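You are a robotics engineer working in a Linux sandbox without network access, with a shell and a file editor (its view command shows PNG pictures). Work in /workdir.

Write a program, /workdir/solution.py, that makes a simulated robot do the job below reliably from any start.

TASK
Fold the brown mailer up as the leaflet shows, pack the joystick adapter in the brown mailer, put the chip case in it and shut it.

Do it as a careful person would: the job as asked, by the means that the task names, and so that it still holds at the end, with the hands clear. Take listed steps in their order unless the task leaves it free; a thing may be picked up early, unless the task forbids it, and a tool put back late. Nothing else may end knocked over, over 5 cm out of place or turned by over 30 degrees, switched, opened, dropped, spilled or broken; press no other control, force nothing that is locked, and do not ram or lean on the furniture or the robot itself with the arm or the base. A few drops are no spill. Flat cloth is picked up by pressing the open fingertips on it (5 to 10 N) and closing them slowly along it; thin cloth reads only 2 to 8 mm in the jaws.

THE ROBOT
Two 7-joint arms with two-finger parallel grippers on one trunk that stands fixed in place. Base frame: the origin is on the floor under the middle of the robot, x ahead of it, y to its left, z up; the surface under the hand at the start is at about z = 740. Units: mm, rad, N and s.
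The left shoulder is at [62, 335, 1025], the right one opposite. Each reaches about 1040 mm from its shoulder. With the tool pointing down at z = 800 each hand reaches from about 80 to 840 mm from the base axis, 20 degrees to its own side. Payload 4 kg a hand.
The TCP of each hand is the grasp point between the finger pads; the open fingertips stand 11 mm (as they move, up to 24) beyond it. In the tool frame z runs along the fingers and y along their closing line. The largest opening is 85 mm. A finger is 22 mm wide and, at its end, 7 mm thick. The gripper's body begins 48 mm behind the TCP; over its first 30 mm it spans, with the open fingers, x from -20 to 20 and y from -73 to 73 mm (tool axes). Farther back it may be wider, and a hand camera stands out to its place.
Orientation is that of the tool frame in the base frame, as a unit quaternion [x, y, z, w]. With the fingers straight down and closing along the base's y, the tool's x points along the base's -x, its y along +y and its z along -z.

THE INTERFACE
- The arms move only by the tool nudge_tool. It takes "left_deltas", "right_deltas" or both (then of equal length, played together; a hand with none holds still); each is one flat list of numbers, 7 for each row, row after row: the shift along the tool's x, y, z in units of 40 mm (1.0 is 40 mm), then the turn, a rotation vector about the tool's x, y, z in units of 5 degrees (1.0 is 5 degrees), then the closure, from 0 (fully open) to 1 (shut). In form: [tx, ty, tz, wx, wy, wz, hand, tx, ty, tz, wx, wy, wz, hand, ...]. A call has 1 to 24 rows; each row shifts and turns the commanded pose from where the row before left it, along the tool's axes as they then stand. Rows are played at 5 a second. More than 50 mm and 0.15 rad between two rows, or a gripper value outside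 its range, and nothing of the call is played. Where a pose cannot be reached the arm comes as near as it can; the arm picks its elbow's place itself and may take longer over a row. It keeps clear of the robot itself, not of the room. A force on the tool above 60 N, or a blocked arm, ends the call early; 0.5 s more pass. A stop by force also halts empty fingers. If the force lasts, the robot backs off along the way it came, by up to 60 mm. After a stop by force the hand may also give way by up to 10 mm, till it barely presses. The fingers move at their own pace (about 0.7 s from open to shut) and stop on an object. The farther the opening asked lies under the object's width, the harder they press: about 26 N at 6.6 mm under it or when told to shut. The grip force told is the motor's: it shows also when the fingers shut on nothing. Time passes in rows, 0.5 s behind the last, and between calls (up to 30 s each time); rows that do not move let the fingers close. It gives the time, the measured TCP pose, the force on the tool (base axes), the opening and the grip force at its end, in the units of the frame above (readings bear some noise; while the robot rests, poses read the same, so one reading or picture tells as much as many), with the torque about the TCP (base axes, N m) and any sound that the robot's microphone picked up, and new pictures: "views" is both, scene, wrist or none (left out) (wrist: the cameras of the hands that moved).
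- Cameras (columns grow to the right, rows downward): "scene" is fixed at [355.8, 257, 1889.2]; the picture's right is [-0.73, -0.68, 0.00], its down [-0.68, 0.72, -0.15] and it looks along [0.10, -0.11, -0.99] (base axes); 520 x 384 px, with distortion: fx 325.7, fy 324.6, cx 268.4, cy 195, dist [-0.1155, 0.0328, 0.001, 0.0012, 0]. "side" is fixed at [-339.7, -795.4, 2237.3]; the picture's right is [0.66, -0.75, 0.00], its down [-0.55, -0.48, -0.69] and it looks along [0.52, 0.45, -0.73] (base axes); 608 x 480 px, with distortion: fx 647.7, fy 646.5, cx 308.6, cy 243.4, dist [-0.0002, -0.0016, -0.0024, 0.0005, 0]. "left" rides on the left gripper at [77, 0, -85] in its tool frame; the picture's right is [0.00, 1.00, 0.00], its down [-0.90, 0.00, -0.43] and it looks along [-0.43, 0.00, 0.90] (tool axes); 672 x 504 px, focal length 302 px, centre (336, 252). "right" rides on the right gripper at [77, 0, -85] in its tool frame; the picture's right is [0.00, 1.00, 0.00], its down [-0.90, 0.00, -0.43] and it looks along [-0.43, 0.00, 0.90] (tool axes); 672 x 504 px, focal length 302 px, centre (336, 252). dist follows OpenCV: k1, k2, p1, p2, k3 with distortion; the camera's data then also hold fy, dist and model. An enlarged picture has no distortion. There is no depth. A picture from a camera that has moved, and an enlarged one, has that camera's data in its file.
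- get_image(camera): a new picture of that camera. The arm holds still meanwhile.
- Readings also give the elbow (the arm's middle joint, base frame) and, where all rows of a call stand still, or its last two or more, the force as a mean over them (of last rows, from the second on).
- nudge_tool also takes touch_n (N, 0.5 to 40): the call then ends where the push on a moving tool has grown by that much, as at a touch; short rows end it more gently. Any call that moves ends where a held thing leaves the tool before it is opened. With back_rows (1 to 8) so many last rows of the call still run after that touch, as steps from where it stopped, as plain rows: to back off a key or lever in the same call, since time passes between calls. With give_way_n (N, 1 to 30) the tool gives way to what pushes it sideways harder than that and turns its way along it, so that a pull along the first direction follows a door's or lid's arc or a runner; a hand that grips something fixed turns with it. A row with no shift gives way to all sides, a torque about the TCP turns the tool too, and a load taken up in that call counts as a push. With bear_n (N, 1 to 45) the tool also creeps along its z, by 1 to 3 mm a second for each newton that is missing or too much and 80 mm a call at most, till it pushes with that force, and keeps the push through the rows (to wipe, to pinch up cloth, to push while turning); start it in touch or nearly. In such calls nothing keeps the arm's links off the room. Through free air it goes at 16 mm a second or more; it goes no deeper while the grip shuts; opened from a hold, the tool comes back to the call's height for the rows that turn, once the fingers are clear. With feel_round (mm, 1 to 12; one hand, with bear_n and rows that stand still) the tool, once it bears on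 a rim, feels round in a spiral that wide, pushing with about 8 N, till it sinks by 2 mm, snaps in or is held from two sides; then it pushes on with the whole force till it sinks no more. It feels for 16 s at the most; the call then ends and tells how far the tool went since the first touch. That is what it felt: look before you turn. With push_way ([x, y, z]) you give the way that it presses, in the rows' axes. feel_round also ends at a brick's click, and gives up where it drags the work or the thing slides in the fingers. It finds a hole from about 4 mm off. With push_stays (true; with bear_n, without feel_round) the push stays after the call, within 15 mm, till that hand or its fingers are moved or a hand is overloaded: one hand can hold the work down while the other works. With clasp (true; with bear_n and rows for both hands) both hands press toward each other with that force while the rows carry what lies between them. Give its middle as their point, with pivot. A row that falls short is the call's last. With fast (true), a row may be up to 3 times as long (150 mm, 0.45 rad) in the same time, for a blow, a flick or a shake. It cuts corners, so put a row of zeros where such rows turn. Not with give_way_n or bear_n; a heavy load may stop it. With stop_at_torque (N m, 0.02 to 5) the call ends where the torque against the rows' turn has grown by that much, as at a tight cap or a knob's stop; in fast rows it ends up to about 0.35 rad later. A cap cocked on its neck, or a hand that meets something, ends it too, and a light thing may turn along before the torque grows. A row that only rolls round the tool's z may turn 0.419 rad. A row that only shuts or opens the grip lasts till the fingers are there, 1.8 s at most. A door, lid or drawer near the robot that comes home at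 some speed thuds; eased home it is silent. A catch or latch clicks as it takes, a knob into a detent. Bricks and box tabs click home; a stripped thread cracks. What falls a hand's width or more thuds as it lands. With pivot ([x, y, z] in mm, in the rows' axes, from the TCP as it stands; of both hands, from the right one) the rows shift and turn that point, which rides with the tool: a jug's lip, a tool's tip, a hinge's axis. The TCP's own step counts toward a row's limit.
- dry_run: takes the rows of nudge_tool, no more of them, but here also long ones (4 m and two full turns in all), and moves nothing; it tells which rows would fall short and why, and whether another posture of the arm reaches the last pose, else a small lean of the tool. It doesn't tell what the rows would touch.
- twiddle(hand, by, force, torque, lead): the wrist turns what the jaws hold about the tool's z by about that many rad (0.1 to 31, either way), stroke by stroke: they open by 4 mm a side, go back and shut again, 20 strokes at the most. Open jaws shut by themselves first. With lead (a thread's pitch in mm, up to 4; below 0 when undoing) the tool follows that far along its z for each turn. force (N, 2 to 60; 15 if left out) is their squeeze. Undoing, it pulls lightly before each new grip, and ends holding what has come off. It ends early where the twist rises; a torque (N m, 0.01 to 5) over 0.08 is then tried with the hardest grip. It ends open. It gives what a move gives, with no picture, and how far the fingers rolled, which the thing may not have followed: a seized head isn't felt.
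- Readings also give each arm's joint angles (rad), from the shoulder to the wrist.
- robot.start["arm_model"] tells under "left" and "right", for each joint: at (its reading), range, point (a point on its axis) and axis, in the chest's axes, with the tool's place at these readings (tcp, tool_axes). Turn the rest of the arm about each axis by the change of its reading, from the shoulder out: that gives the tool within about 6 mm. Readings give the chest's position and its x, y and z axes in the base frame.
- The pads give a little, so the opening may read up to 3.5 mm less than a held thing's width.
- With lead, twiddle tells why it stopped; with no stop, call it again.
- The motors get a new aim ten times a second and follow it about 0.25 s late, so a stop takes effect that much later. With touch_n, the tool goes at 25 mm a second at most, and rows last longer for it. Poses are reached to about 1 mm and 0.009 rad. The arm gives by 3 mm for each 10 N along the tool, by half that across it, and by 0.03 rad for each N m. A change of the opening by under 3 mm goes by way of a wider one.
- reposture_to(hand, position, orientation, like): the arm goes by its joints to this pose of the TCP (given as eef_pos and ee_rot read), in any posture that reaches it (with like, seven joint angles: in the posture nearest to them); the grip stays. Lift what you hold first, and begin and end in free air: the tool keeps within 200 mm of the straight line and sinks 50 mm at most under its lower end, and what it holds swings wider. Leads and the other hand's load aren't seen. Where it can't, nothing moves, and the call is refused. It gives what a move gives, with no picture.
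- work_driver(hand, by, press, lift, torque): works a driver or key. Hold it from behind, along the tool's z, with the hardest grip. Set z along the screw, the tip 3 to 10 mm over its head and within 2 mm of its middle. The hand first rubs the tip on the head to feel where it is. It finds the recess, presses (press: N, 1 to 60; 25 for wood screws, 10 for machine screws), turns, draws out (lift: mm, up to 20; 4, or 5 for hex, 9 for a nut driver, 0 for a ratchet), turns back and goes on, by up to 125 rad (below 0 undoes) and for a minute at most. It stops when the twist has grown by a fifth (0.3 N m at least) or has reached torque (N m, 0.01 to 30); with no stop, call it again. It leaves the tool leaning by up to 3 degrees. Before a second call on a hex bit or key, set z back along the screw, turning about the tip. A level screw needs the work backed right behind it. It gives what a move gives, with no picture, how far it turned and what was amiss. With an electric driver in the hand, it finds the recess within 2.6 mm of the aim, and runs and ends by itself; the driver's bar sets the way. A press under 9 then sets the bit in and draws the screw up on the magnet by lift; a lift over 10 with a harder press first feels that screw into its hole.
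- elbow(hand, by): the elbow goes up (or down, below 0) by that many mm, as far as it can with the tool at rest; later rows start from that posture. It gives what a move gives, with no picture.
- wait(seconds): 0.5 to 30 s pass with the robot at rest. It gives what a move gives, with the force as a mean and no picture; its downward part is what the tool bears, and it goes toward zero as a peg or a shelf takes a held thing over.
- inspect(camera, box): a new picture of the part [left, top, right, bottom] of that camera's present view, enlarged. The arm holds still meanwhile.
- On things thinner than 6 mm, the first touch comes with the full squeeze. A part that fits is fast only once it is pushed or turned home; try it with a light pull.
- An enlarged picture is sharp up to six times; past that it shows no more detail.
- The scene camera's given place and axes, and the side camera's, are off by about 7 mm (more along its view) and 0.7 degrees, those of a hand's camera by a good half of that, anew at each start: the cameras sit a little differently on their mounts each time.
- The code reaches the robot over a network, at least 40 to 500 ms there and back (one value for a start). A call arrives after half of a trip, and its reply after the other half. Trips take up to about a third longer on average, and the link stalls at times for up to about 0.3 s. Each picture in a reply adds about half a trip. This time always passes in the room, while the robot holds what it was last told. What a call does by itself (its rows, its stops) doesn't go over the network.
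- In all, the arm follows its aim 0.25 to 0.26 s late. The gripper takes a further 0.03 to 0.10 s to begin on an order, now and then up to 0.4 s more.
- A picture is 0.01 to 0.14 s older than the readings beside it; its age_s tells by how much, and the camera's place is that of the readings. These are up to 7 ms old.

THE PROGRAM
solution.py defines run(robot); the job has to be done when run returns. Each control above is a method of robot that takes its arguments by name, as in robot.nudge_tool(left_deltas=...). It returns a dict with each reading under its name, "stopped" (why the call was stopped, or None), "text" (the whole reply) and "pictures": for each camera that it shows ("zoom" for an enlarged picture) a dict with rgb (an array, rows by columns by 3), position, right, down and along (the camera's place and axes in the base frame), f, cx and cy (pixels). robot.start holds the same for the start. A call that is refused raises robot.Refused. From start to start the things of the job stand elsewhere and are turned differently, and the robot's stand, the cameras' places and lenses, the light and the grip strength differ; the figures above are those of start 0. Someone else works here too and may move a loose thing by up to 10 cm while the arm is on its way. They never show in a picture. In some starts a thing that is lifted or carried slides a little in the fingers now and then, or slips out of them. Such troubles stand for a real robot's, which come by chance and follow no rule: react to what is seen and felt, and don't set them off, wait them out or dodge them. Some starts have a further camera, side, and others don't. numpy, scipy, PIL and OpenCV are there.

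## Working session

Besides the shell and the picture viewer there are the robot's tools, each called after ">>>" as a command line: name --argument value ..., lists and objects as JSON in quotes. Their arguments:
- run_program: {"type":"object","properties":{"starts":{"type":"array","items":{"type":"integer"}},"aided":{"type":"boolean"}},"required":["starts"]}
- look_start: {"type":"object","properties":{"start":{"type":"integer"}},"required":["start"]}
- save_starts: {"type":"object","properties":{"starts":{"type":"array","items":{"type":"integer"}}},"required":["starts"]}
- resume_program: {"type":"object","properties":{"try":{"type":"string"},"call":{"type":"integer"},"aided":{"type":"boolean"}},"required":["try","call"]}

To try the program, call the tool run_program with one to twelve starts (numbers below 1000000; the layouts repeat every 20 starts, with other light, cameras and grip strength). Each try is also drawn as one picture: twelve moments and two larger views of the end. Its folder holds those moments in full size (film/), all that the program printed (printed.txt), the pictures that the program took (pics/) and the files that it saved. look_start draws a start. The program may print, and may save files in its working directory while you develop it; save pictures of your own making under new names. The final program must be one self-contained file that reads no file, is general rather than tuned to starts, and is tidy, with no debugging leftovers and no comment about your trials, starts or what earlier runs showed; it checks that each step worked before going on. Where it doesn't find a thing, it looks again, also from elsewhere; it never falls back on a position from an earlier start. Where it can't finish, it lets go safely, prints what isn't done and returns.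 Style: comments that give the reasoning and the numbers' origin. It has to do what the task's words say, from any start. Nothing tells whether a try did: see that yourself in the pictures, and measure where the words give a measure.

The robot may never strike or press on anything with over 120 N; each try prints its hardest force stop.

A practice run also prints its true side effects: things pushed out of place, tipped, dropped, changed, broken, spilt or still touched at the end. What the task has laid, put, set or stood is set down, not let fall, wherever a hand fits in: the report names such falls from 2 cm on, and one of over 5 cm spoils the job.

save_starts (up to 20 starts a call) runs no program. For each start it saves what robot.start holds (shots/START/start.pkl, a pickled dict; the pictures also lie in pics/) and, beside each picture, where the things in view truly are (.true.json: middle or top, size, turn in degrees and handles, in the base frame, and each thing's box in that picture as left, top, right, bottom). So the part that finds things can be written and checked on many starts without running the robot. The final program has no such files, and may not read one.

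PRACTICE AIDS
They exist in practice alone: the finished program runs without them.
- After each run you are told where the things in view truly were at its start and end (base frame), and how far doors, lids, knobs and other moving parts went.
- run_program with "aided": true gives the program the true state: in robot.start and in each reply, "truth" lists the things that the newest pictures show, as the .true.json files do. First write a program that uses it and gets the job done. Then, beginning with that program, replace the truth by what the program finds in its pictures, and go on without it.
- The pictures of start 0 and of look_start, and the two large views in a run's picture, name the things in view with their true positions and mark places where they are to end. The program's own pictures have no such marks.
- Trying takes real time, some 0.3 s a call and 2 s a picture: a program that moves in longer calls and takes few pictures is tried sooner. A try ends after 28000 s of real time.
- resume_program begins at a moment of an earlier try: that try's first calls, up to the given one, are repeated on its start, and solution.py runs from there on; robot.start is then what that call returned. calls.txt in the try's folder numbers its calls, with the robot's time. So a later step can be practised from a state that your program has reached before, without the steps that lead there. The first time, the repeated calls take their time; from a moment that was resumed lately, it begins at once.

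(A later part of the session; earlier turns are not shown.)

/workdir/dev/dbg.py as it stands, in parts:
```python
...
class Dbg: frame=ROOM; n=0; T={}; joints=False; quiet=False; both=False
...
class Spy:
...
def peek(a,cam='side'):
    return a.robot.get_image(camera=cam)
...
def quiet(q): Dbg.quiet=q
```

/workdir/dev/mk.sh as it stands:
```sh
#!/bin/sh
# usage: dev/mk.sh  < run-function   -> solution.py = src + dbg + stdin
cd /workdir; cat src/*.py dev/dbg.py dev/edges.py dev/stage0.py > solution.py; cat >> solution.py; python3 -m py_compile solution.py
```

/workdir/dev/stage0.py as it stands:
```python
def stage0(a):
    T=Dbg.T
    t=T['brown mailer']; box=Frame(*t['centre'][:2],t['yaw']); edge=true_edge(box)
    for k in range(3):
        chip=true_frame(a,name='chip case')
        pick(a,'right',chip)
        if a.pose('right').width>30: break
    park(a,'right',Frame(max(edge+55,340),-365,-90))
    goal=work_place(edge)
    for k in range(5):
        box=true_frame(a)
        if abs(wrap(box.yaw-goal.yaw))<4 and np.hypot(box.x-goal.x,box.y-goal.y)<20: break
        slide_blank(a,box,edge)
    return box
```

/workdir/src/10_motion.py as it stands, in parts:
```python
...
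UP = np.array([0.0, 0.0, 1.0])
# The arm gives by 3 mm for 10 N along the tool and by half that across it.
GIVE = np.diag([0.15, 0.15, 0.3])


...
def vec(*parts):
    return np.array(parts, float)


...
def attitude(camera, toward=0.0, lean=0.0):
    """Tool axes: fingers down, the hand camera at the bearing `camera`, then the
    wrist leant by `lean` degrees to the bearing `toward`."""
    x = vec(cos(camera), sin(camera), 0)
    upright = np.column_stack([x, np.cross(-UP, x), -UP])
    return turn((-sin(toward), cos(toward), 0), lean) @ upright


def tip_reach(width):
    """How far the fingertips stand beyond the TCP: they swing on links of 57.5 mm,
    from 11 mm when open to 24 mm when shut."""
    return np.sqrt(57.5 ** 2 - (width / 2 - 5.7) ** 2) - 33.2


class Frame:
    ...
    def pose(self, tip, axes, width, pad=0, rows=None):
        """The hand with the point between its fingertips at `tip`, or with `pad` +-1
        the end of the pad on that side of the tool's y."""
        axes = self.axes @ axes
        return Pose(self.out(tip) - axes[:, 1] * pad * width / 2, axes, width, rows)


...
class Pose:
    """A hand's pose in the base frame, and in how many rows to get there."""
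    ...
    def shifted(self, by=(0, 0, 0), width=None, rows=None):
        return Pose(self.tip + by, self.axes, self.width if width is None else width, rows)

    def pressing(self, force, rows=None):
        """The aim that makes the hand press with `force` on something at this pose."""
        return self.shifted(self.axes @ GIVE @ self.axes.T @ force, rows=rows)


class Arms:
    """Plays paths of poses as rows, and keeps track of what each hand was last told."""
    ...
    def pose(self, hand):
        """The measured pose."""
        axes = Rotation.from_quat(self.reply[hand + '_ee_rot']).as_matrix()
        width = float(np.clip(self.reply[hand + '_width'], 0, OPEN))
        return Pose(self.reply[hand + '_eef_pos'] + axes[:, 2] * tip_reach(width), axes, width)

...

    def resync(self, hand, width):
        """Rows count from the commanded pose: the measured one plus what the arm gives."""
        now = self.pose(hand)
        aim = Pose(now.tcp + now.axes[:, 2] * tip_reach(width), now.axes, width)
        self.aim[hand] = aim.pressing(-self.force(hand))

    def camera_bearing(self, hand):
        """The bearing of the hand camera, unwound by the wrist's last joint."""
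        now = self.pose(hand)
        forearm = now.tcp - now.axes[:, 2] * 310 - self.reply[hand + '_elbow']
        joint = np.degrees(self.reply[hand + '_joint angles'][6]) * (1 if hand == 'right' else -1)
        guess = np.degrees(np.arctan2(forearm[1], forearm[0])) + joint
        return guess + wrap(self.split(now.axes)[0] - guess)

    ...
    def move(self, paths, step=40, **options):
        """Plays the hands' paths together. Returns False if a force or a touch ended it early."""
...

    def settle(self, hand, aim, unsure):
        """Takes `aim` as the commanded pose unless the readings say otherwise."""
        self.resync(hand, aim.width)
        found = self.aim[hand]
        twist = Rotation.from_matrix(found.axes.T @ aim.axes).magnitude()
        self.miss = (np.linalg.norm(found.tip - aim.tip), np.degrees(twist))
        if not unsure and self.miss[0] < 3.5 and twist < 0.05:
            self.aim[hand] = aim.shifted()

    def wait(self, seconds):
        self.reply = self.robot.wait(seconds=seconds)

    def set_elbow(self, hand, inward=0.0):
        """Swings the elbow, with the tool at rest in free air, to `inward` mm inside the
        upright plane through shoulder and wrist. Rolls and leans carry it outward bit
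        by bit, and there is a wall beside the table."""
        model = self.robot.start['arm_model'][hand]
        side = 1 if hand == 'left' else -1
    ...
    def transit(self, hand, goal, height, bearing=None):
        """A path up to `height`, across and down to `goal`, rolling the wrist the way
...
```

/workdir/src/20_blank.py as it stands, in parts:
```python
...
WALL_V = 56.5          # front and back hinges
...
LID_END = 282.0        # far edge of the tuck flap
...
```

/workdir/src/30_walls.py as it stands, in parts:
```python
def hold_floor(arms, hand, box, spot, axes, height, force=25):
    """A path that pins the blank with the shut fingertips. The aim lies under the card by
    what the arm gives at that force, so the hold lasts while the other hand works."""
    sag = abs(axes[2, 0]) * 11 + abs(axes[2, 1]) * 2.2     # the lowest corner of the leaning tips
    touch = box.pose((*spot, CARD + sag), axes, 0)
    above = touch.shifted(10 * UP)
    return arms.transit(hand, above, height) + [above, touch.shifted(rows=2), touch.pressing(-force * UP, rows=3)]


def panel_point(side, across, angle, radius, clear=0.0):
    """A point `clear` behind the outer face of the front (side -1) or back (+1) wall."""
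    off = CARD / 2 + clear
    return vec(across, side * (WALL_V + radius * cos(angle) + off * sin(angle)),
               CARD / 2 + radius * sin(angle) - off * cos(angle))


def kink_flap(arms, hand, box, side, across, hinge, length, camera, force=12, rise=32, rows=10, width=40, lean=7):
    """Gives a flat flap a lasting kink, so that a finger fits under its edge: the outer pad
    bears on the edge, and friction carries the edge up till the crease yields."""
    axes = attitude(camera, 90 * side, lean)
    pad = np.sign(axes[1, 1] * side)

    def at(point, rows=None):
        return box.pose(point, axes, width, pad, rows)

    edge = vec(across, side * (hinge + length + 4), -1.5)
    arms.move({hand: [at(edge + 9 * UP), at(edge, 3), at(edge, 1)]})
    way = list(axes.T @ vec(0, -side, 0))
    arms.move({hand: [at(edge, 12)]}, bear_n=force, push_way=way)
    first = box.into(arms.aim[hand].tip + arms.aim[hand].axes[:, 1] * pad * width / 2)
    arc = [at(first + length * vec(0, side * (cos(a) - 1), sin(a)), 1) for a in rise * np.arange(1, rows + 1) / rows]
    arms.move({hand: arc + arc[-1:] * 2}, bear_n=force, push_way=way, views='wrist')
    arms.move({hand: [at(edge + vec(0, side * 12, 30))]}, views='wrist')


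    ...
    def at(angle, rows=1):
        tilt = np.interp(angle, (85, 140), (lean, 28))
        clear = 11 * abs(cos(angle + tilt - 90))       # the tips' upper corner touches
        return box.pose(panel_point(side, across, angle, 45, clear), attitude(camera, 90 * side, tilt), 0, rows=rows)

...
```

>>> run_program --starts '[16,1,14]' --aided true

```text
start 16: the program ran to its end; ended at 65 s after 24 calls; force stops 0; side effects: mailer is still touched; picture: runs/029_start16/film.png
truly, at the start (base frame, mm): brown mailer middle [478.0, 65.0, 741.0], turned -79.0 degrees; joystick adapter middle [417.0, 369.0, 748.0], turned 88.0 degrees; brown mailer inside top [482.0, 66.0, 743.0], turned -79.0 degrees; chip case middle [435.0, -211.0, 748.0], turned 39.0 degrees; brown mailer right wall top middle [508.0, -90.0, 741.0], turned to 0.0 degrees (shut 90.0, open 0.0); brown mailer right inner wall middle [514.0, -123.0, 741.0], turned to 0.0 degrees (shut 90.0, open 0.0); brown mailer right outer wall middle [501.0, -57.0, 741.0], turned to -0.0 degrees (shut 90.0, open 0.0); brown mailer right back ear middle [584.0, -32.0, 741.0], turned to 0.0 degrees (shut 90.0, open 0.0); brown mailer left inner wall middle [442.0, 253.0, 741.0], turned to 0.0 degrees (shut 90.0, open 0.0); brown mailer right front ear middle [415.0, -64.0, 741.0], turned to -0.0 degrees (shut 90.0, open 0.0); brown mailer left back ear middle [540.0, 194.0, 741.0], turned to 0.0 degrees (shut 90.0, open 0.0); brown mailer left wall top middle [448.0, 220.0, 741.0], turned to 0.0 degrees (shut 90.0, open 0.0); brown mailer left lid wing middle [628.0, 200.0, 741.0], turned to 0.0 degrees (shut 90.0, open 0.0); brown mailer left outer wall middle [455.0, 187.0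, 741.0], turned to -0.0 degrees (shut 90.0, open 0.0); brown mailer right lid wing middle [668.0, -5.0, 741.0], turned to 0.0 degrees (shut 90.0, open 0.0); brown mailer back wall middle [564.0, 81.0, 741.0], turned to -0.0 degrees (shut 90.0, open 0.0)
truly, at the end (base frame, mm): brown mailer middle [490.0, 2.0, 741.0], turned 179.0 degrees; joystick adapter middle [417.0, 369.0, 748.0], turned 88.0 degrees; brown mailer inside top [490.0, -2.0, 743.0], turned 179.0 degrees; chip case middle [369.0, -365.0, 748.0], turned 90.0 degrees; brown mailer back wall middle [489.0, -85.0, 741.0], turned to 0.0 degrees (shut 90.0, open 0.0); brown mailer front wall middle [490.0, 88.0, 741.0], turned to -0.0 degrees (shut 90.0, open 0.0); brown mailer left front ear middle [605.0, 86.0, 742.0], turned to 0.0 degrees (shut 90.0, open 0.0); brown mailer right back ear middle [374.0, -83.0, 742.0], turned to 0.2 degrees (shut 90.0, open 0.0); brown mailer right outer wall middle [366.0, 3.0, 741.0], turned to 0.0 degrees (shut 90.0, open 0.0); brown mailer left back ear middle [604.0, -85.0, 742.0], turned to 0.3 degrees (shut 90.0, open 0.0); brown mailer left outer wall middle [614.0, 1.0, 742.0], turned to 0.0 degrees (shut 90.0, open 0.0); brown mailer lid middle [488.0, -171.0, 741.0], turned to -0.0 degrees (shut 90.0, open 0.0); brown mailer right front ear middle [376.0, 88.0, 742.0], turned to 0.0 degrees (shut 90.0, open 0.0); brown mailer right wall top middle [332.0, 3.0, 742.0], turned to 0.1 degrees (shut 90.0, open 0.0); brown mailer left wall top middle [648.0, 0.0, 742.0], turned to 0.1 degrees (shut 90.0, open 0.0); brown mailer right lid wing middle [384.0, -170.0, 742.0], turned to 0.1 degrees (shut 90.0, open 0.0)
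truly, parts that move: brown mailer right wall top turns from 90 (shut) to 0 (open) degrees: 0 at the start, 0 to 0.1 on the way, 0.1 at the end; brown mailer right inner wall turns from 90 (shut) to 0 (open) degrees: 0 at the start, 0 to 0 on the way, 0 at the end; brown mailer right outer wall turns from 90 (shut) to 0 (open) degrees: -0 at the start, -0 to -0 on the way, 0 at the end; brown mailer right back ear turns from 90 (shut) to 0 (open) degrees: 0 at the start, 0 to 0.2 on the way, 0.2 at the end; brown mailer left inner wall turns from 90 (shut) to 0 (open) degrees: 0 at the start, 0 to 0 on the way, 0 at the end; brown mailer right front ear turns from 90 (shut) to 0 (open) degrees: -0 at the start, -0 to -0 on the way, 0 at the end; brown mailer left back ear turns from 90 (shut) to 0 (open) degrees: 0 at the start, 0 to 0.3 on the way, 0.3 at the end; brown mailer left wall top turns from 90 (shut) to 0 (open) degrees: 0 at the start, 0 to 0.1 on the way, 0.1 at the end
variant {'force': 12}
#14 41s l [ -1.5 166.3   8.1] d[-1.5 -0.3  6.2] e0 F[ 0.4 -3.3  9.5] w0.0 ey122   
#14 41s r [ -0.1 262.7  31.5] d[-0.1  0.7  1.5] e0 F[-0.5 -0.3  0. ] w40.4 ey-284   
#15 42s r [  0.1 265.8   2.9] d[ 0.1 -0.3  2. ] e0 F[ 1.1 -0.6  2.7] w40.4 ey-290   
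      holder [ -1.5 166.4   8.1] [ 1.2 -3.7  8.9]
#16 46s r [ -0.7 255.6   2.8] d[ -0.7 -10.5   1.9] e1 F[0.3 8.5 2.6] w41.3 ey-274   
      holder [ -2.9 165.6   8. ] [ 0.7 -4.1  9.2]
#17 48s r [ -0.3 239.4  31.9] d[ 0.4 -6.5  0.8] e0 F[-0.5  9.   0.7] w41.3 ey-270   
      holder [ -3.4 165.    8. ] [-0.2 -4.6  8.9]
    T  M[ -3. -13.   2.] y0.0 t0 tf=32
#18 50s r [ -0.6 273.4  31.4] d[-0.6 -4.7  0.4] e1 F[ 0.4 -0.6  0. ] w40.4 ey-295   
      holder [ -3.4 165.5   7.9] [ 0.4 -2.8  8.6]
    T  M[ -3. -12.   2.] y0.0 t0 tf=10
#19 51s l [ -0.1 167.3  42.8] d[ 1.5 -0.3 -2.6] e0 F[ 0.8 -0.1  1. ] w0.0 ey124   
      holder [ -0.5 273.5  31. ] [ 0.3  0.8 -0.6]
#20 56s r [0.1 9.5 7.8] d[0.1 1.1 5.9] e0 F[ 3.6  3.9 14.7] w0.0 ey-195   
#20 56s l [  1.3 -97.6  27.6] d[ 1.3 -1.1 -2.4] e0 F[ 0.4 -0.2 -0.3] w39.9 ey223   
#21 57s l [ -28.2 -102.9    4.6] d[ 1.8 -2.2  3.6] e1 F[ 4.3 -2.9 11.8] w40.8 ey218   
      holder [0.1 9.5 7.8] [ 3.3  4.4 13.2]
#22 60s l [-31.5 -87.1   4.9] d[-1.5 13.5  4. ] e1 F[ 1.8 -6.6 11.9] w40.8 ey206   
      holder [0.1 9.5 7.8] [ 3.1  4.4 13.6]
#23 64s l [-28.5 -26.   32.3] d[ 3.1 50.9 -1. ] e1 F[-0.9 -1.   0.4] w39.8 ey187   
      holder [-0.1  9.3  7.8] [ 3.9  4.3 13.3]
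    T  M[ -3. -13.   1.] y-1.0 t0
#24 65s l [ -29.  -111.9   31.2] d[1.  0.8 0.3] e0 F[-0.3 -0.5 -0.5] w39.8 ey236   
      holder [-0.1  9.2  7.8] [ 2.9  3.8 13.2]
    T  M[ -3. -13.   1.] y-1.0 t0

start 1: the program ran to its end; ended at 57 s after 22 calls; force stops 0; side effects: mailer is still touched; picture: runs/029_start1/film.png
truly, at the start (base frame, mm): brown mailer middle [513.0, 129.0, 741.0], turned -81.0 degrees; joystick adapter middle [580.0, 409.0, 748.0], turned -60.0 degrees; brown mailer inside top [517.0, 130.0, 743.0], turned -81.0 degrees; chip case middle [486.0, -200.0, 748.0], turned 114.0 degrees; brown mailer left inner wall middle [483.0, 318.0, 741.0], turned to 0.0 degrees (shut 90.0, open 0.0); brown mailer left wall top middle [488.0, 285.0, 741.0], turned to 0.0 degrees (shut 90.0, open 0.0); brown mailer left outer wall middle [493.0, 252.0, 741.0], turned to -0.0 degrees (shut 90.0, open 0.0); brown mailer left back ear middle [579.0, 257.0, 741.0], turned to 0.0 degrees (shut 90.0, open 0.0); brown mailer left front ear middle [410.0, 229.0, 741.0], turned to -0.0 degrees (shut 90.0, open 0.0); brown mailer left lid wing middle [667.0, 260.0, 741.0], turned to 0.0 degrees (shut 90.0, open 0.0); brown mailer right front ear middle [447.0, 2.0, 741.0], turned to -0.0 degrees (shut 90.0, open 0.0); brown mailer back wall middle [599.0, 143.0, 741.0], turned to -0.0 degrees (shut 90.0, open 0.0); brown mailer front wall middle [428.0, 116.0, 741.0], turned to 0.0 degrees (shut 90.0, open 0.0); brown mailer right wall top middle [538.0, -26.0, 741.0], turned to 0.0 degrees (shut 90.0, open 0.0); brown mailer right outer wall middle [533.0, 7.0, 741.0], turned to -0.0 degrees (shut 90.0, open 0.0); brown mailer right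 inner wall middle [544.0, -59.0, 741.0], turned to 0.0 degrees (shut 90.0, open 0.0)
truly, at the end (base frame, mm): brown mailer middle [480.0, 15.0, 741.0], turned 179.0 degrees; joystick adapter middle [580.0, 409.0, 748.0], turned -60.0 degrees; brown mailer inside top [480.0, 11.0, 743.0], turned 179.0 degrees; chip case middle [359.0, -365.0, 748.0], turned 90.0 degrees; brown mailer back wall middle [479.0, -72.0, 741.0], turned to 0.0 degrees (shut 90.0, open 0.0); brown mailer front wall middle [482.0, 101.0, 742.0], turned to 0.0 degrees (shut 90.0, open 0.0); brown mailer left front ear middle [596.0, 99.0, 742.0], turned to 0.5 degrees (shut 90.0, open 0.0); brown mailer right back ear middle [364.0, -69.0, 742.0], turned to 0.3 degrees (shut 90.0, open 0.0); brown mailer left back ear middle [594.0, -73.0, 742.0], turned to 0.3 degrees (shut 90.0, open 0.0); brown mailer right outer wall middle [356.0, 17.0, 742.0], turned to 0.0 degrees (shut 90.0, open 0.0); brown mailer lid middle [478.0, -158.0, 742.0], turned to 0.0 degrees (shut 90.0, open 0.0); brown mailer left outer wall middle [604.0, 13.0, 742.0], turned to 0.0 degrees (shut 90.0, open 0.0); brown mailer right front ear middle [367.0, 102.0, 742.0], turned to 0.1 degrees (shut 90.0, open 0.0); brown mailer right wall top middle [322.0, 17.0, 742.0], turned to 0.1 degrees (shut 90.0, open 0.0); brown mailer right lid wing middle [373.0, -157.0, 742.0], turned to 0.2 degrees (shut 90.0, open 0.0); brown mailer left wall top middle [638.0, 12.0, 742.0], turned to 0.1 degrees (shut 90.0, open 0.0)
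truly, parts that move: brown mailer left inner wall turns from 90 (shut) to 0 (open) degrees: 0 at the start, 0 to 0 on the way, 0 at the end; brown mailer left wall top turns from 90 (shut) to 0 (open) degrees: 0 at the start, 0 to 0.1 on the way, 0.1 at the end; brown mailer left outer wall turns from 90 (shut) to 0 (open) degrees: -0 at the start, -0 to -0 on the way, 0 at the end; brown mailer left back ear turns from 90 (shut) to 0 (open) degrees: 0 at the start, 0 to 0.3 on the way, 0.3 at the end; brown mailer left front ear turns from 90 (shut) to 0 (open) degrees: -0 at the start, -0 to 0.5 on the way, 0.5 at the end; brown mailer left lid wing turns from 90 (shut) to 0 (open) degrees: 0 at the start, 0 to 0.3 on the way, 0.3 at the end; brown mailer right front ear turns from 90 (shut) to 0 (open) degrees: -0 at the start, -0 to 0.1 on the way, 0.1 at the end; brown mailer back wall turns from 90 (shut) to 0 (open) degrees: -0 at the start, -0.1 to -0 on the way, 0 at the end
variant {'force': 16, 'rows': 6}
#12 36s l [ -0.7 165.6   8.1] d[-0.7 -1.   6.2] e0 F[ 1.5 -3.4  8.3] w0.0 ey106   
#12 36s r [  1.  263.9  30.7] d[1.  1.9 0.7] e0 F[-0.7 -0.8  1. ] w40.2 ey-257   
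#13 37s r [  0.2 265.9   2.9] d[ 0.2 -0.3  1.9] e0 F[0.5 0.1 0.2] w40.2 ey-259   
      holder [ -0.7 165.6   8.1] [ 0.8 -1.7  8.3]
#14 40s r [ -0.7 244.    2.7] d[ -0.7 -22.2   1.8] e1 F[0.  8.7 1.1] w42.3 ey-243   
      holder [ -3.  164.2   8.1] [ 0.6 -4.7  9.4]
#15 42s r [ -0.1 205.3  32.6] d[  0.5 -29.    1.1] e1 F[-0.1  2.6  0.2] w39.6 ey-230   
      holder [ -2.2 165.    8.3] [ 0.9 -4.5  8.6]
    T  M[ -3. -25.   2.] y-1.0 t0
#16 43s r [  1.8 276.6  31.1] d[ 1.8 -1.6  0.1] e0 F[ 0.7 -0.2 -0.3] w40.1 ey-268   
      holder [ -2.1 165.4   7.8] [-0.1 -3.2  9. ]
    T  M[ -3. -24.   2.] y-1.0 t0
#17 44s l [  1.2 167.5  43.2] d[ 2.1  0.7 -2.5] e1 F[-0.6  0.4  0.1] w0.0 ey110   
      holder [  1.5 276.3  30.9] [ 0.3  0.8 -0.2]
#18 49s r [1.2 6.2 7.9] d[ 1.2 -2.2  6. ] e1 F[ 5.9  4.  17.5] w0.0 ey-157   
#18 49s l [  2.1 -98.1  25.9] d[ 2.1 -1.6 -4.1] e1 F[ 0.3 -0.5  0.1] w40.2 ey212   
#19 50s l [ -29.8 -100.4    5.4] d[0.2 0.3 4.5] e0 F[ 1.6 -0.6  5.7] w40.5 ey204   
      holder [1.2 6.1 7.9] [ 4.1  3.2 16.4]
#20 53s l [-30.9 -62.2   5.4] d[-0.9 38.5  4.5] e1 F[ 0.1 -3.9  6.8] w41.3 ey182   
      holder [1.2 6.1 7.9] [ 4.2  3.8 17.1]
#21 56s l [-29.2  -9.9  35. ] d[ 1.7 42.4 -0.1] e0 F[ 0.6 -3.6  0.8] w40.1 ey160   
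      holder [1.1 6.1 8. ] [ 4.4  4.2 17.3]
    T  M[ -3. -25.   1.] y-1.0 t0
#22 57s l [ -27.1 -110.3   31.6] d[2.9 2.4 0.7] e1 F[-0.3 -0.4  0.3] w40.1 ey222   
      holder [1.1 6.  8. ] [ 3.3  3.5 17.3]
    T  M[ -3. -25.   1.] y-1.0 t0

start 14: the program ran to its end; ended at 66 s after 25 calls; force stops 0; side effects: mailer is still touched; picture: runs/029_start14/film.png
truly, at the start (base frame, mm): brown mailer middle [530.0, 235.0, 741.0], turned -110.0 degrees; joystick adapter middle [420.0, 450.0, 748.0], turned -75.0 degrees; brown mailer inside top [533.0, 234.0, 743.0], turned -110.0 degrees; chip case middle [552.0, -58.0, 748.0], turned -155.0 degrees; brown mailer right inner wall middle [466.0, 55.0, 741.0], turned to 0.0 degrees (shut 90.0, open 0.0); brown mailer right wall top middle [477.0, 86.0, 741.0], turned to 0.0 degrees (shut 90.0, open 0.0); brown mailer left front ear middle [487.0, 372.0, 741.0], turned to -0.0 degrees (shut 90.0, open 0.0); brown mailer right front ear middle [410.0, 155.0, 741.0], turned to -0.0 degrees (shut 90.0, open 0.0); brown mailer right outer wall middle [488.0, 118.0, 741.0], turned to -0.0 degrees (shut 90.0, open 0.0); brown mailer left inner wall middle [594.0, 415.0, 741.0], turned to 0.0 degrees (shut 90.0, open 0.0); brown mailer left wall top middle [582.0, 384.0, 741.0], turned to 0.0 degrees (shut 90.0, open 0.0); brown mailer left outer wall middle [571.0, 352.0, 741.0], turned to -0.0 degrees (shut 90.0, open 0.0); brown mailer right back ear middle [572.0, 98.0, 741.0], turned to 0.0 degrees (shut 90.0, open 0.0); brown mailer front wall middle [448.0, 264.0, 741.0], turned to 0.0 degrees (shut 90.0, open 0.0); brown mailer left back ear middle [649.0, 314.0, 741.0], turned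 to 0.0 degrees (shut 90.0, open 0.0); brown mailer right lid wing middle [658.0, 78.0, 741.0], turned to 0.0 degrees (shut 90.0, open 0.0)
truly, at the end (base frame, mm): brown mailer middle [524.0, 6.0, 741.0], turned -180.0 degrees; joystick adapter middle [420.0, 450.0, 748.0], turned -75.0 degrees; brown mailer inside top [524.0, 2.0, 743.0], turned -180.0 degrees; chip case middle [405.0, -365.0, 748.0], turned 90.0 degrees; brown mailer front wall middle [524.0, 93.0, 742.0], turned to 0.1 degrees (shut 90.0, open 0.0); brown mailer back wall middle [525.0, -81.0, 741.0], turned to 0.0 degrees (shut 90.0, open 0.0); brown mailer left front ear middle [639.0, 92.0, 742.0], turned to 0.2 degrees (shut 90.0, open 0.0); brown mailer right back ear middle [410.0, -80.0, 742.0], turned to 0.5 degrees (shut 90.0, open 0.0); brown mailer left back ear middle [640.0, -79.0, 742.0], turned to 0.2 degrees (shut 90.0, open 0.0); brown mailer right outer wall middle [400.0, 6.0, 742.0], turned to 0.0 degrees (shut 90.0, open 0.0); brown mailer left outer wall middle [648.0, 7.0, 742.0], turned to 0.1 degrees (shut 90.0, open 0.0); brown mailer lid middle [525.0, -166.0, 742.0], turned to -0.0 degrees (shut 90.0, open 0.0); brown mailer right front ear middle [409.0, 92.0, 742.0], turned to 0.1 degrees (shut 90.0, open 0.0); brown mailer left wall top middle [682.0, 7.0, 742.0], turned to 0.0 degrees (shut 90.0, open 0.0); brown mailer right wall top middle [367.0, 6.0, 742.0], turned to 0.1 degrees (shut 90.0, open 0.0); brown mailer right lid wing middle [421.0, -167.0, 742.0], turned to 0.2 degrees (shut 90.0, open 0.0)
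truly, parts that move: brown mailer right inner wall turns from 90 (shut) to 0 (open) degrees: 0 at the start, 0 to 0 on the way, 0 at the end; brown mailer right wall top turns from 90 (shut) to 0 (open) degrees: 0 at the start, 0 to 0.1 on the way, 0.1 at the end; brown mailer left front ear turns from 90 (shut) to 0 (open) degrees: -0 at the start, -0 to 0.2 on the way, 0.2 at the end; brown mailer right front ear turns from 90 (shut) to 0 (open) degrees: -0 at the start, -0 to 0.1 on the way, 0.1 at the end; brown mailer right outer wall turns from 90 (shut) to 0 (open) degrees: -0 at the start, -0 to 0.1 on the way, 0 at the end; brown mailer left inner wall turns from 90 (shut) to 0 (open) degrees: 0 at the start, 0 to 0 on the way, 0 at the end; brown mailer left wall top turns from 90 (shut) to 0 (open) degrees: 0 at the start, 0 to 0.1 on the way, 0 at the end; brown mailer left outer wall turns from 90 (shut) to 0 (open) degrees: -0 at the start, -0 to 0.1 on the way, 0.1 at the end
variant {'force': 12, 'width': 70, 'lean': 4}
#15 41s l [ -1.2 166.2   7.8] d[-1.2 -0.4  5.9] e0 F[ 1.8 -2.4  9.3] w0.2 ey81   
#15 41s r [  0.1 261.9  29.8] d[ 0.1 -0.1 -0.2] e0 F[-0.6 -0.5  0.6] w40.3 ey-148   
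#16 43s r [ -0.1 251.2   2.4] d[-0.1  0.1  1.5] e0 F[0.9 0.1 2.7] w70.8 ey-127   
      holder [ -1.2 166.3   7.8] [ 1.5 -2.8  8.1]
#17 46s r [ -0.6 240.4   2.3] d[ -0.6 -10.7   1.4] e1 F[0.3 8.1 2.7] w71.9 ey-116   
      holder [ -2.7 165.1   7.9] [ 1.1 -3.8  8.7]
#18 49s r [  0.1 222.   30.2] d[ 0.4 -8.8 -0.3] e0 F[0.  8.2 0.5] w72.0 ey-115   
      holder [ -3.7 164.6   8.3] [ 0.1 -4.6  8.4]
    T  M[ -2.3 -16.    1. ] y-1.0 t0 tf=29
#19 50s r [  0.1 256.9  31.4] d[ 0.1 -6.2  0.5] e1 F[-0.1  0.5 -1.2] w70.5 ey-141   
      holder [ -3.2 165.    8.1] [ 0.3 -3.2  7.9]
    T  M[ -2.3 -16.    1. ] y-1.0 t0 tf=9
#20 52s l [ -0.6 165.7  42.7] d[ 0.8 -1.5 -2.5] e0 F[1.3 0.6 1.4] w0.2 ey85   
      holder [  0.  257.3  31.3] [-0.7  0.1  0.5]
#21 57s r [-1.   9.5  7.8] d[-1.   1.1  5.9] e0 F[ 3.   3.2 11.7] w0.0 ey-68   
#21 57s l [  1.6 -97.2  27.5] d[ 1.6 -0.7 -2.5] e0 F[ 0.1 -0.  -0.5] w40.1 ey178   
#22 58s l [-28.  -88.    4.5] d[ 2.  -2.4  3.6] e1 F[ 3.2 -2.7  9.2] w70.9 ey149   
      holder [-1.   9.5  7.8] [ 2.2  2.8 11.3]
#23 62s l [-31.  -67.7   4.6] d[-1.  17.9  3.7] e1 F[ 1.3 -5.7  9.9] w70.9 ey137   
      holder [-1.   9.5  7.8] [ 2.2  3.  11.3]
#24 65s l [-29.9 -22.2  30.4] d[ 1.3 35.5 -3.3] e1 F[-1.9 -7.2 -1.7] w69.3 ey125   
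      holder [-1.6 10.1  7.9] [ 4.2  4.4 11.6]
    T  M[ -3.3 -15.9   1. ] y-1.0 t0
#25 66s l [-28.7 -92.7  32.1] d[1.3 4.9 1.1] e1 F[ 0.4 -0.  -0.2] w70.4 ey163   
      holder [-1.5  9.3  7.9] [ 1.4  1.8 11.6]
    T  M[ -2.3 -16.    1. ] y-1.0 t0
```

```bash
cd /workdir
python3 - <<'E'
s=open('src/10_motion.py').read()
s=s.replace('''# The arm gives by 3 mm for 10 N along the tool and by half that across it.
GIVE = np.diag([0.15, 0.15, 0.3])
''','''GIVE = 0.4             # mm that a stretched arm gives for each newton
''')
s=s.replace("self.shifted(self.axes @ GIVE @ self.axes.T @ force, rows=rows)","self.shifted(GIVE * force, rows=rows)")
a=s.index("    def resync"); b=s.index("    def camera_bearing")
s=s[:a]+'''    def resync(self, hand, width):
        """Rows count from the commanded pose: the measured one plus what the arm gives."""
        now, force = self.pose(hand), self.force(hand)
        aim = Pose(now.tcp + now.axes[:, 2] * tip_reach(width), now.axes, width)
        self.aim[hand] = aim.pressing(-force) if self.loaded(hand) else aim

    def loaded(self, hand):
        return np.linalg.norm(self.force(hand)) > 2.5      # the readings' noise is about 0.6 N

'''+s[b:]
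a=s.index("    def settle"); b=s.index("    def wait")
s=s[:a]+'''    def settle(self, hand, aim, unsure):
        """Under load the aim is what was ordered. A free hand counts on from where it
        really is, which also cancels the millimetre or two by which it misses."""
        if unsure or not self.loaded(hand):
            self.resync(hand, aim.width)
        else:
            self.aim[hand] = aim.shifted()

    def press(self, hand, force):
        """Lowers the aim of a hand that touches something till it bears down with `force`."""
        for _ in range(3):
            missing = force - self.force(hand)[2]
            if abs(missing) < 0.15 * force:
                return
            self.move({hand: [self.aim[hand].pressing(-missing * UP, rows=2)]})

'''+s[b:]
open('src/10_motion.py','w').write(s)

s=open('src/30_walls.py').read()
s=s.replace("abs(axes[2, 1]) * 2.2","abs(axes[2, 1]) * 5")
s=s.replace("    arms.move({hand: [at(edge + vec(0, side * 12, 30))]}, views='wrist')\n","    arms.move({hand: [at(edge + vec(0, side * 12, 30))]}, views='wrist')\n")
s+='''def wedge_under(box, side, across, reach, camera, width):
    """A path that slides the leaning outer pad under a kinked edge at `reach`."""
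    axes = attitude(camera, 90 * side, 45)
    pad = np.sign(axes[1, 1] * side)
    return [box.pose((across, side * (reach + out), up), axes, width, pad, rows)
            for out, up, rows in ((12, 20, None), (12, 4.5, 2), (-8, 4.5, 3))]


def fold_back_wall(arms, box):
    holder, hand, camera = 'left', 'right', 180
    length = LID_END - WALL_V
    hover = box.pose((0, LID_END - 16, 30), attitude(camera, 90, 7), 40)
    arms.move({holder: hold_floor(arms, holder, box, (0, 165), attitude(-90, -90, 30), 60),
               hand: arms.transit(hand, hover, 60)})
    arms.press(holder, 28)
    kink_flap(arms, hand, box, 1, 0, 227, 55, camera)
    wedge = wedge_under(box, 1, 0, LID_END, camera, 60)
    arms.move({holder: [arms.aim[holder].shifted(35 * UP)], hand: wedge[:1]})
    arms.move({holder: hold_floor(arms, holder, box, (0, -35), attitude(-90, -90, 30), 20), hand: wedge[:1]})
    arms.press(holder, 28)
    pad = np.sign(attitude(camera)[1, 1])
    path = [box.pose(panel_point(1, 0, a, length - np.interp(a, (0, 20), (12, 30))),
                     attitude(camera, 90, np.interp(a, (50, 115), (45, 0))),
                     np.interp(a, (55, 75), (60, 35)), pad, 2 if a < 30 else None)
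            for a in [4, 9] + list(range(15, 116, 10))]
    arms.move({hand: wedge[1:] + path[:4]}, views='wrist')
    arms.move({hand: path[4:] + [path[-1]]}, views='wrist')
    # Back with the panel till it rests, then off it and round to the wall itself.
    off = box.pose(panel_point(1, 0, 45, length + 25), attitude(camera, 90, 50), 35, pad)
    arms.move({hand: path[-2:4:-1] + [off]}, views='wrist')
    peek(arms)
'''
open('src/30_walls.py','w').write(s)
E
sh dev/mk.sh <<'E'
def run(robot):
    a=Arms(Spy(robot))
    quiet(True); box=stage0(a); quiet(False); Dbg.both=True
    fold_back_wall(a,box)
E
```

```text
(no output)
```

>>> run_program --starts '[16,11]' --aided true

```text
start 16: the program ran to its end; ended at 68 s after 27 calls; force stops 0; side effects: mailer is still touched; picture: runs/030_start16/film.png
truly, at the start (base frame, mm): brown mailer middle [478.0, 65.0, 741.0], turned -79.0 degrees; joystick adapter middle [417.0, 369.0, 748.0], turned 88.0 degrees; brown mailer inside top [482.0, 66.0, 743.0], turned -79.0 degrees; chip case middle [435.0, -211.0, 748.0], turned 39.0 degrees; brown mailer right wall top middle [508.0, -90.0, 741.0], turned to 0.0 degrees (shut 90.0, open 0.0); brown mailer right inner wall middle [514.0, -123.0, 741.0], turned to 0.0 degrees (shut 90.0, open 0.0); brown mailer right outer wall middle [501.0, -57.0, 741.0], turned to -0.0 degrees (shut 90.0, open 0.0); brown mailer right back ear middle [584.0, -32.0, 741.0], turned to 0.0 degrees (shut 90.0, open 0.0); brown mailer left inner wall middle [442.0, 253.0, 741.0], turned to 0.0 degrees (shut 90.0, open 0.0); brown mailer right front ear middle [415.0, -64.0, 741.0], turned to -0.0 degrees (shut 90.0, open 0.0); brown mailer left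 back ear middle [540.0, 194.0, 741.0], turned to 0.0 degrees (shut 90.0, open 0.0); brown mailer left wall top middle [448.0, 220.0, 741.0], turned to 0.0 degrees (shut 90.0, open 0.0); brown mailer left lid wing middle [628.0, 200.0, 741.0], turned to 0.0 degrees (shut 90.0, open 0.0); brown mailer left outer wall middle [455.0, 187.0, 741.0], turned to -0.0 degrees (shut 90.0, open 0.0); brown mailer right lid wing middle [668.0, -5.0, 741.0], turned to 0.0 degrees (shut 90.0, open 0.0); brown mailer back wall middle [564.0, 81.0, 741.0], turned to -0.0 degrees (shut 90.0, open 0.0)
truly, at the end (base frame, mm): brown mailer middle [489.0, -11.0, 741.0], turned -180.0 degrees; joystick adapter middle [417.0, 369.0, 748.0], turned 88.0 degrees; brown mailer inside top [489.0, -15.0, 743.0], turned -180.0 degrees; chip case middle [369.0, -366.0, 748.0], turned 91.0 degrees; brown mailer front wall middle [488.0, 76.0, 742.0], turned to 0.3 degrees (shut 90.0, open 0.0); brown mailer tuck flap middle [489.0, -189.0, 897.0], turned to 11.8 degrees (shut 90.0, open 0.0); brown mailer left front ear middle [603.0, 76.0, 742.0], turned to 0.2 degrees (shut 90.0, open 0.0); brown mailer right front ear middle [373.0, 74.0, 742.0], turned to 0.0 degrees (shut 90.0, open 0.0); brown mailer back wall middle [489.0, -87.0, 765.0], turned to 49.7 degrees (shut 90.0, open 0.0); brown mailer left outer wall middle [613.0, -10.0, 742.0], turned to 0.0 degrees (shut 90.0, open 0.0); brown mailer right outer wall middle [365.0, -11.0, 742.0], turned to 0.0 degrees (shut 90.0, open 0.0); brown mailer lid middle [489.0, -141.0, 830.0], turned to 0.9 degrees (shut 90.0, open 0.0); brown mailer left wall top middle [646.0, -10.0, 742.0], turned to 0.2 degrees (shut 90.0, open 0.0);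 brown mailer right wall top middle [331.0, -11.0, 742.0], turned to 0.1 degrees (shut 90.0, open 0.0); brown mailer right back ear middle [374.0, -86.0, 764.0], turned to 0.5 degrees (shut 90.0, open 0.0); brown mailer left back ear middle [604.0, -85.0, 764.0], turned to 0.1 degrees (shut 90.0, open 0.0)
truly, parts that move: brown mailer right wall top turns from 90 (shut) to 0 (open) degrees: 0 at the start, 0 to 0.1 on the way, 0.1 at the end; brown mailer right inner wall turns from 90 (shut) to 0 (open) degrees: 0 at the start, 0 to 0 on the way, 0 at the end; brown mailer right outer wall turns from 90 (shut) to 0 (open) degrees: -0 at the start, -0 to -0 on the way, 0 at the end; brown mailer right back ear turns from 90 (shut) to 0 (open) degrees: 0 at the start, 0 to 0.5 on the way, 0.5 at the end; brown mailer left inner wall turns from 90 (shut) to 0 (open) degrees: 0 at the start, 0 to 0 on the way, 0 at the end; brown mailer right front ear turns from 90 (shut) to 0 (open) degrees: -0 at the start, -0 to -0 on the way, 0 at the end; brown mailer left back ear turns from 90 (shut) to 0 (open) degrees: 0 at the start, 0 to 0.1 on the way, 0.1 at the end; brown mailer left wall top turns from 90 (shut) to 0 (open) degrees: 0 at the start, 0 to 0.2 on the way, 0.2 at the end
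#14 40s l [  0.6 165.4   8. ] d[0.6 0.4 9.5] e0 F[ 2.2 -4.2 15.5] w0.0 ey125   
#14 40s r [  1.5 267.4  30.8] d[1.5 1.4 0.8] e0 F[-0.5 -0.3  0. ] w40.4 ey-286   
#15 41s l [  0.5 165.5   7.9] d[ 0.5  0.5 14.4] e1 F[ 5.5 -7.3 21.7] w0.0 ey122   
      holder [  1.6 267.4  30.9] [-0.3 -0.3  0.2]
#16 42s l [ -0.3 166.5   7.7] d[-0.3  1.5 16.7] e1 F[ 5.6 -7.2 25.1] w0.0 ey122   
      holder [  1.7 267.3  31. ] [0.  0.3 1. ]
#17 44s r [  0.2 264.7   2.8] d[ 0.2 -1.5  1.9] e0 F[ 1.3 -0.3  4. ] w40.4 ey-288   
      holder [ -0.3 166.5   7.7] [ 5.6 -7.8 24.6]
#18 47s r [ -0.4 262.3   2.6] d[-0.4 -3.8  1.6] e1 F[ 1.5 10.6  5.2] w41.8 ey-281   
      holder [ -0.3 166.6   7.7] [ 5.9 -7.7 25.1]
#19 50s r [ -0.3 255.   30.2] d[0.6 5.3 0.5] e0 F[-0.4  9.7  1.2] w41.8 ey-278   
      holder [ -0.4 166.6   7.7] [ 5.8 -8.2 25. ]
    T  M[-1.  2.  2.] y0.0 t0 tf=30
#20 51s r [ -0.2 274.6  30.9] d[-0.2 -3.5 -0.1] e1 F[-0.2  1.3  0.1] w40.5 ey-296   
      holder [ -0.4 166.6   7.7] [ 5.7 -7.2 25.3]
    T  M[-1.  2.  2.] y0.0 t0 tf=9
#21 53s l [  1.2 165.5  25.8] d[ 1.2  0.5 -0.2] e0 F[ 0.1 -0.8  0.9] w0.0 ey124   
#21 53s r [ -0.2 272.8  41.3] d[-0.2 -0.   0.1] e0 F[ 0.3  0.1 -0.5] w60.2 ey-490   
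#22 56s l [ -0.8 -34.5   7.7] d[-0.8  0.5  9.2] e0 F[ 3.5 -4.2 18.9] w0.0 ey267   
#22 56s r [ -0.2 273.4  41.6] d[-0.2  0.6  0.4] e0 F[ 0.3 -0.8  0.5] w60.2 ey-492   
#23 57s l [ -0.9 -34.6   7.7] d[-0.9  0.4 12.8] e1 F[ 6.1 -5.3 26.1] w0.0 ey267   
      holder [ -0.1 273.4  41.6] [ 0.2  0.1 -0.3]
#24 60s r [  0.3 212.8 104.7] d[ 0.3 -0.3  0.7] e0 F[ 1.3  0.9 -1. ] w60.2 ey-440   
      holder [ -1.  -34.5   7.7] [ 4.9 -5.1 27.1]
    T  M[-1.  1.  2.] y0.0 t0 bw=15 l=13 tf=16
#25 64s r [ -0.9 -41.4 178.4] d[-0.9  0.8 -0.9] e0 F[-0.5 -0.2  1.1] w35.0 ey-112   
      holder [ -1.1 -34.4   7.7] [ 6.9 -5.1 26.9]
    T  M[-1.  2.  1.] y0.0 t0 bw=107 l=8 tf=14
#26 67s r [  0.4 222.5 192.3] d[ 0.4 -0.9  1.3] e0 F[-0.2 -0.9  0.6] w35.0 ey-448   
      holder [ -1.3 -34.2   7.7] [ 5.2 -3.6 27.5]
    T  M[-2.  2.  1.] y0.0 t0 bw=50 tf=12
#27 pic    T  M[-2.  2.  1.] y0.0 t0 bw=50 tf=12

start 11: the program ran to its end; ended at 77 s after 31 calls; force stops 0; side effects: mailer is still touched; picture: runs/030_start11/film.png
truly, at the start (base frame, mm): brown mailer middle [563.0, 175.0, 741.0], turned -88.0 degrees; joystick adapter middle [785.0, 424.0, 748.0], turned 94.0 degrees; brown mailer inside top [567.0, 175.0, 743.0], turned -88.0 degrees; chip case middle [609.0, -160.0, 748.0], turned -170.0 degrees; brown mailer left inner wall middle [557.0, 366.0, 741.0], turned to 0.0 degrees (shut 90.0, open 0.0); brown mailer left wall top middle [558.0, 333.0, 741.0], turned to 0.0 degrees (shut 90.0, open 0.0); brown mailer left front ear middle [474.0, 287.0, 741.0], turned to -0.0 degrees (shut 90.0, open 0.0); brown mailer left outer wall middle [559.0, 299.0, 741.0], turned to -0.0 degrees (shut 90.0, open 0.0); teal club t-shirt middle [718.0,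 -557.0, 766.0]; brown mailer left back ear middle [645.0, 292.0, 741.0], turned to 0.0 degrees (shut 90.0, open 0.0); brown mailer front wall middle [476.0, 173.0, 741.0], turned to 0.0 degrees (shut 90.0, open 0.0); brown mailer left lid wing middle [733.0, 284.0, 741.0], turned to 0.0 degrees (shut 90.0, open 0.0); brown mailer back wall middle [650.0, 178.0, 741.0], turned to -0.0 degrees (shut 90.0, open 0.0)
truly, at the end (base frame, mm): brown mailer middle [584.0, -12.0, 741.0], turned -180.0 degrees; joystick adapter middle [785.0, 424.0, 748.0], turned 94.0 degrees; brown mailer inside top [584.0, -16.0, 743.0], turned -180.0 degrees; chip case middle [464.0, -366.0, 748.0], turned 90.0 degrees; brown mailer front wall middle [584.0, 75.0, 742.0], turned to 1.3 degrees (shut 90.0, open 0.0); brown mailer tuck flap middle [584.0, -191.0, 896.0], turned to 11.6 degrees (shut 90.0, open 0.0); brown mailer left front ear middle [699.0, 74.0, 742.0], turned to 0.3 degrees (shut 90.0, open 0.0); brown mailer right front ear middle [469.0, 74.0, 742.0], turned to 0.1 degrees (shut 90.0, open 0.0); brown mailer back wall middle [584.0, -88.0, 765.0], turned to 49.3 degrees (shut 90.0, open 0.0); brown mailer left outer wall middle [708.0, -12.0, 742.0], turned to 0.1 degrees (shut 90.0, open 0.0); brown mailer right outer wall middle [460.0, -12.0, 742.0], turned to 0.2 degrees (shut 90.0, open 0.0); brown mailer lid middle [584.0, -143.0, 830.0], turned to 0.9 degrees (shut 90.0, open 0.0); brown mailer left wall top middle [742.0, -12.0, 742.0], turned to 0.1 degrees (shut 90.0, open 0.0); brown mailer right wall top middle [426.0, -12.0, 742.0], turned to 0.1 degrees (shut 90.0, open 0.0); brown mailer left back ear middle [699.0, -87.0, 764.0], turned to 0.1 degrees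 (shut 90.0, open 0.0); brown mailer right back ear middle [469.0, -87.0, 764.0], turned to 0.1 degrees (shut 90.0, open 0.0)
truly, parts that move: brown mailer left inner wall turns from 90 (shut) to 0 (open) degrees: 0 at the start, 0 to 0 on the way, 0 at the end; brown mailer left wall top turns from 90 (shut) to 0 (open) degrees: 0 at the start, 0 to 0.1 on the way, 0.1 at the end; brown mailer left front ear turns from 90 (shut) to 0 (open) degrees: -0 at the start, -0 to 0.3 on the way, 0.3 at the end; brown mailer left outer wall turns from 90 (shut) to 0 (open) degrees: -0 at the start, -0 to 0.1 on the way, 0.1 at the end; brown mailer left back ear turns from 90 (shut) to 0 (open) degrees: 0 at the start, 0 to 0.1 on the way, 0.1 at the end; brown mailer front wall turns from 90 (shut) to 0 (open) degrees: 0 at the start, 0 to 1.3 on the way, 1.3 at the end; brown mailer left lid wing turns from 90 (shut) to 0 (open) degrees: 0 at the start, 0 to 0.1 on the way, 0.1 at the end; brown mailer back wall turns from 90 (shut) to 0 (open) degrees: -0 at the start, -0 to 107.1 on the way, 49.3 at the end
#16 47s l [  0.6 167.7   8. ] d[0.6 2.7 9.5] e0 F[ 2.2 -2.4  8. ] w0.0 ey107   
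#16 47s r [ -1.  268.5  27.7] d[-1.   2.5 -2.3] e0 F[0.3 0.1 0.5] w40.3 ey-270   
#17 48s l [ -0.2 168.4   7.8] d[-0.2  3.4 17.3] e1 F[ 4.8 -4.2 16.2] w0.0 ey108   
      holder [ -0.9 268.5  27.8] [ 0.1 -0.4 -1.5]
#18 49s l [ -0.4 168.7   7.7] d[-0.4  3.7 21.9] e1 F[ 7.  -7.5 22.7] w0.0 ey107   
      holder [ -0.8 268.5  28. ] [-0.4 -0.2  0.7]
#19 50s l [ -0.6 168.8   7.7] d[-0.6  3.8 24. ] e1 F[ 6.4 -6.7 25.1] w0.0 ey108   
      holder [ -0.7 268.4  28. ] [-0.1 -0.6 -1.7]
#20 51s r [ -1.6 263.9   2.8] d[-1.6 -2.2  1.9] e0 F[-0.4  0.3  2.4] w41.2 ey-267   
      holder [ -0.6 168.8   7.7] [ 6.7 -6.1 26.2]
#21 54s r [ -1.8 261.9   2.8] d[-1.8 -4.3  1.9] e1 F[-0.3 11.3  4.7] w42.0 ey-259   
      holder [ -0.7 168.8   7.7] [ 7.2 -7.  25.6]
#22 57s r [ -1.3 254.4  30. ] d[ 0.2  5.4 -0.1] e0 F[-1.3 10.1  1.3] w42.0 ey-266   
      holder [ -0.7 168.8   7.7] [ 6.6 -6.8 25.2]
    T  M[-2.  1.  2.] y0.0 t0 tf=30
#23 59s r [ -0.2 271.5  30.3] d[-0.2 -6.6 -0.6] e1 F[ 0.3  0.1 -0.8] w40.6 ey-276   
      holder [ -0.7 168.8   7.7] [ 6.5 -7.2 25.5]
    T  M[-2.  2.  2.] y0.0 t0 tf=9
#24 62s l [  2.3 167.3  22.1] d[2.3 2.3 3.4] e1 F[ 0.5 -0.1 -0.4] w0.0 ey107   
#24 62s r [ -0.  273.1  41.7] d[-0.   0.3  0.5] e1 F[-0.1 -0.1 -0.3] w60.4 ey-463   
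#25 64s l [ -1.4 -36.3   8. ] d[-1.4 -1.3  9.5] e0 F[ 5.7 -5.3 18.6] w0.0 ey232   
#25 64s r [  0.3 271.8  41.1] d[ 0.3 -0.9 -0.1] e0 F[-0.5 -0.1 -0.9] w60.4 ey-456   
#26 66s l [ -1.5 -36.2   7.9] d[-1.5 -1.2 13.1] e1 F[ 6.6 -4.7 22.9] w0.0 ey235   
      holder [  0.4 271.8  41.1] [-0.1 -0.6  0.1]
#27 67s l [ -1.5 -36.2   7.9] d[-1.5 -1.2 15.2] e1 F[ 7.6 -5.9 26.8] w0.0 ey237   
      holder [  0.5 271.8  41.2] [-0.7 -0.2 -0.1]
#28 70s r [  0.2 214.4 104.5] d[0.2 1.3 0.5] e0 F[ 0.9  1.6 -1. ] w60.4 ey-418   
      holder [ -1.7 -36.1   7.9] [ 7.8 -5.6 27.4]
    T  M[-2.  2.  2.] y0.0 t1 bw=14 l=12 tf=15
#29 73s r [ -1.6 -41.  177.7] d[-1.6  1.3 -1.6] e0 F[-0.9  0.7  1.6] w35.1 ey-127   
      holder [ -2.  -35.9   7.9] [ 6.6 -5.3 26.7]
    T  M[-2.  2.  1.] y0.0 t0 bw=107 fw=1 l=9 tf=14
#30 76s r [  0.4 227.  193.6] d[0.4 3.6 2.7] e0 F[ 0.4  0.9 -0.4] w35.0 ey-432   
      holder [ -2.4 -35.5   7.6] [ 7.4 -5.2 26. ]
    T  M[-2.  2.  1.] y0.0 t0 bw=49 fw=1 tf=12
#31 pic    T  M[-2.  2.  1.] y0.0 t0 bw=49 fw=1 tf=12
```

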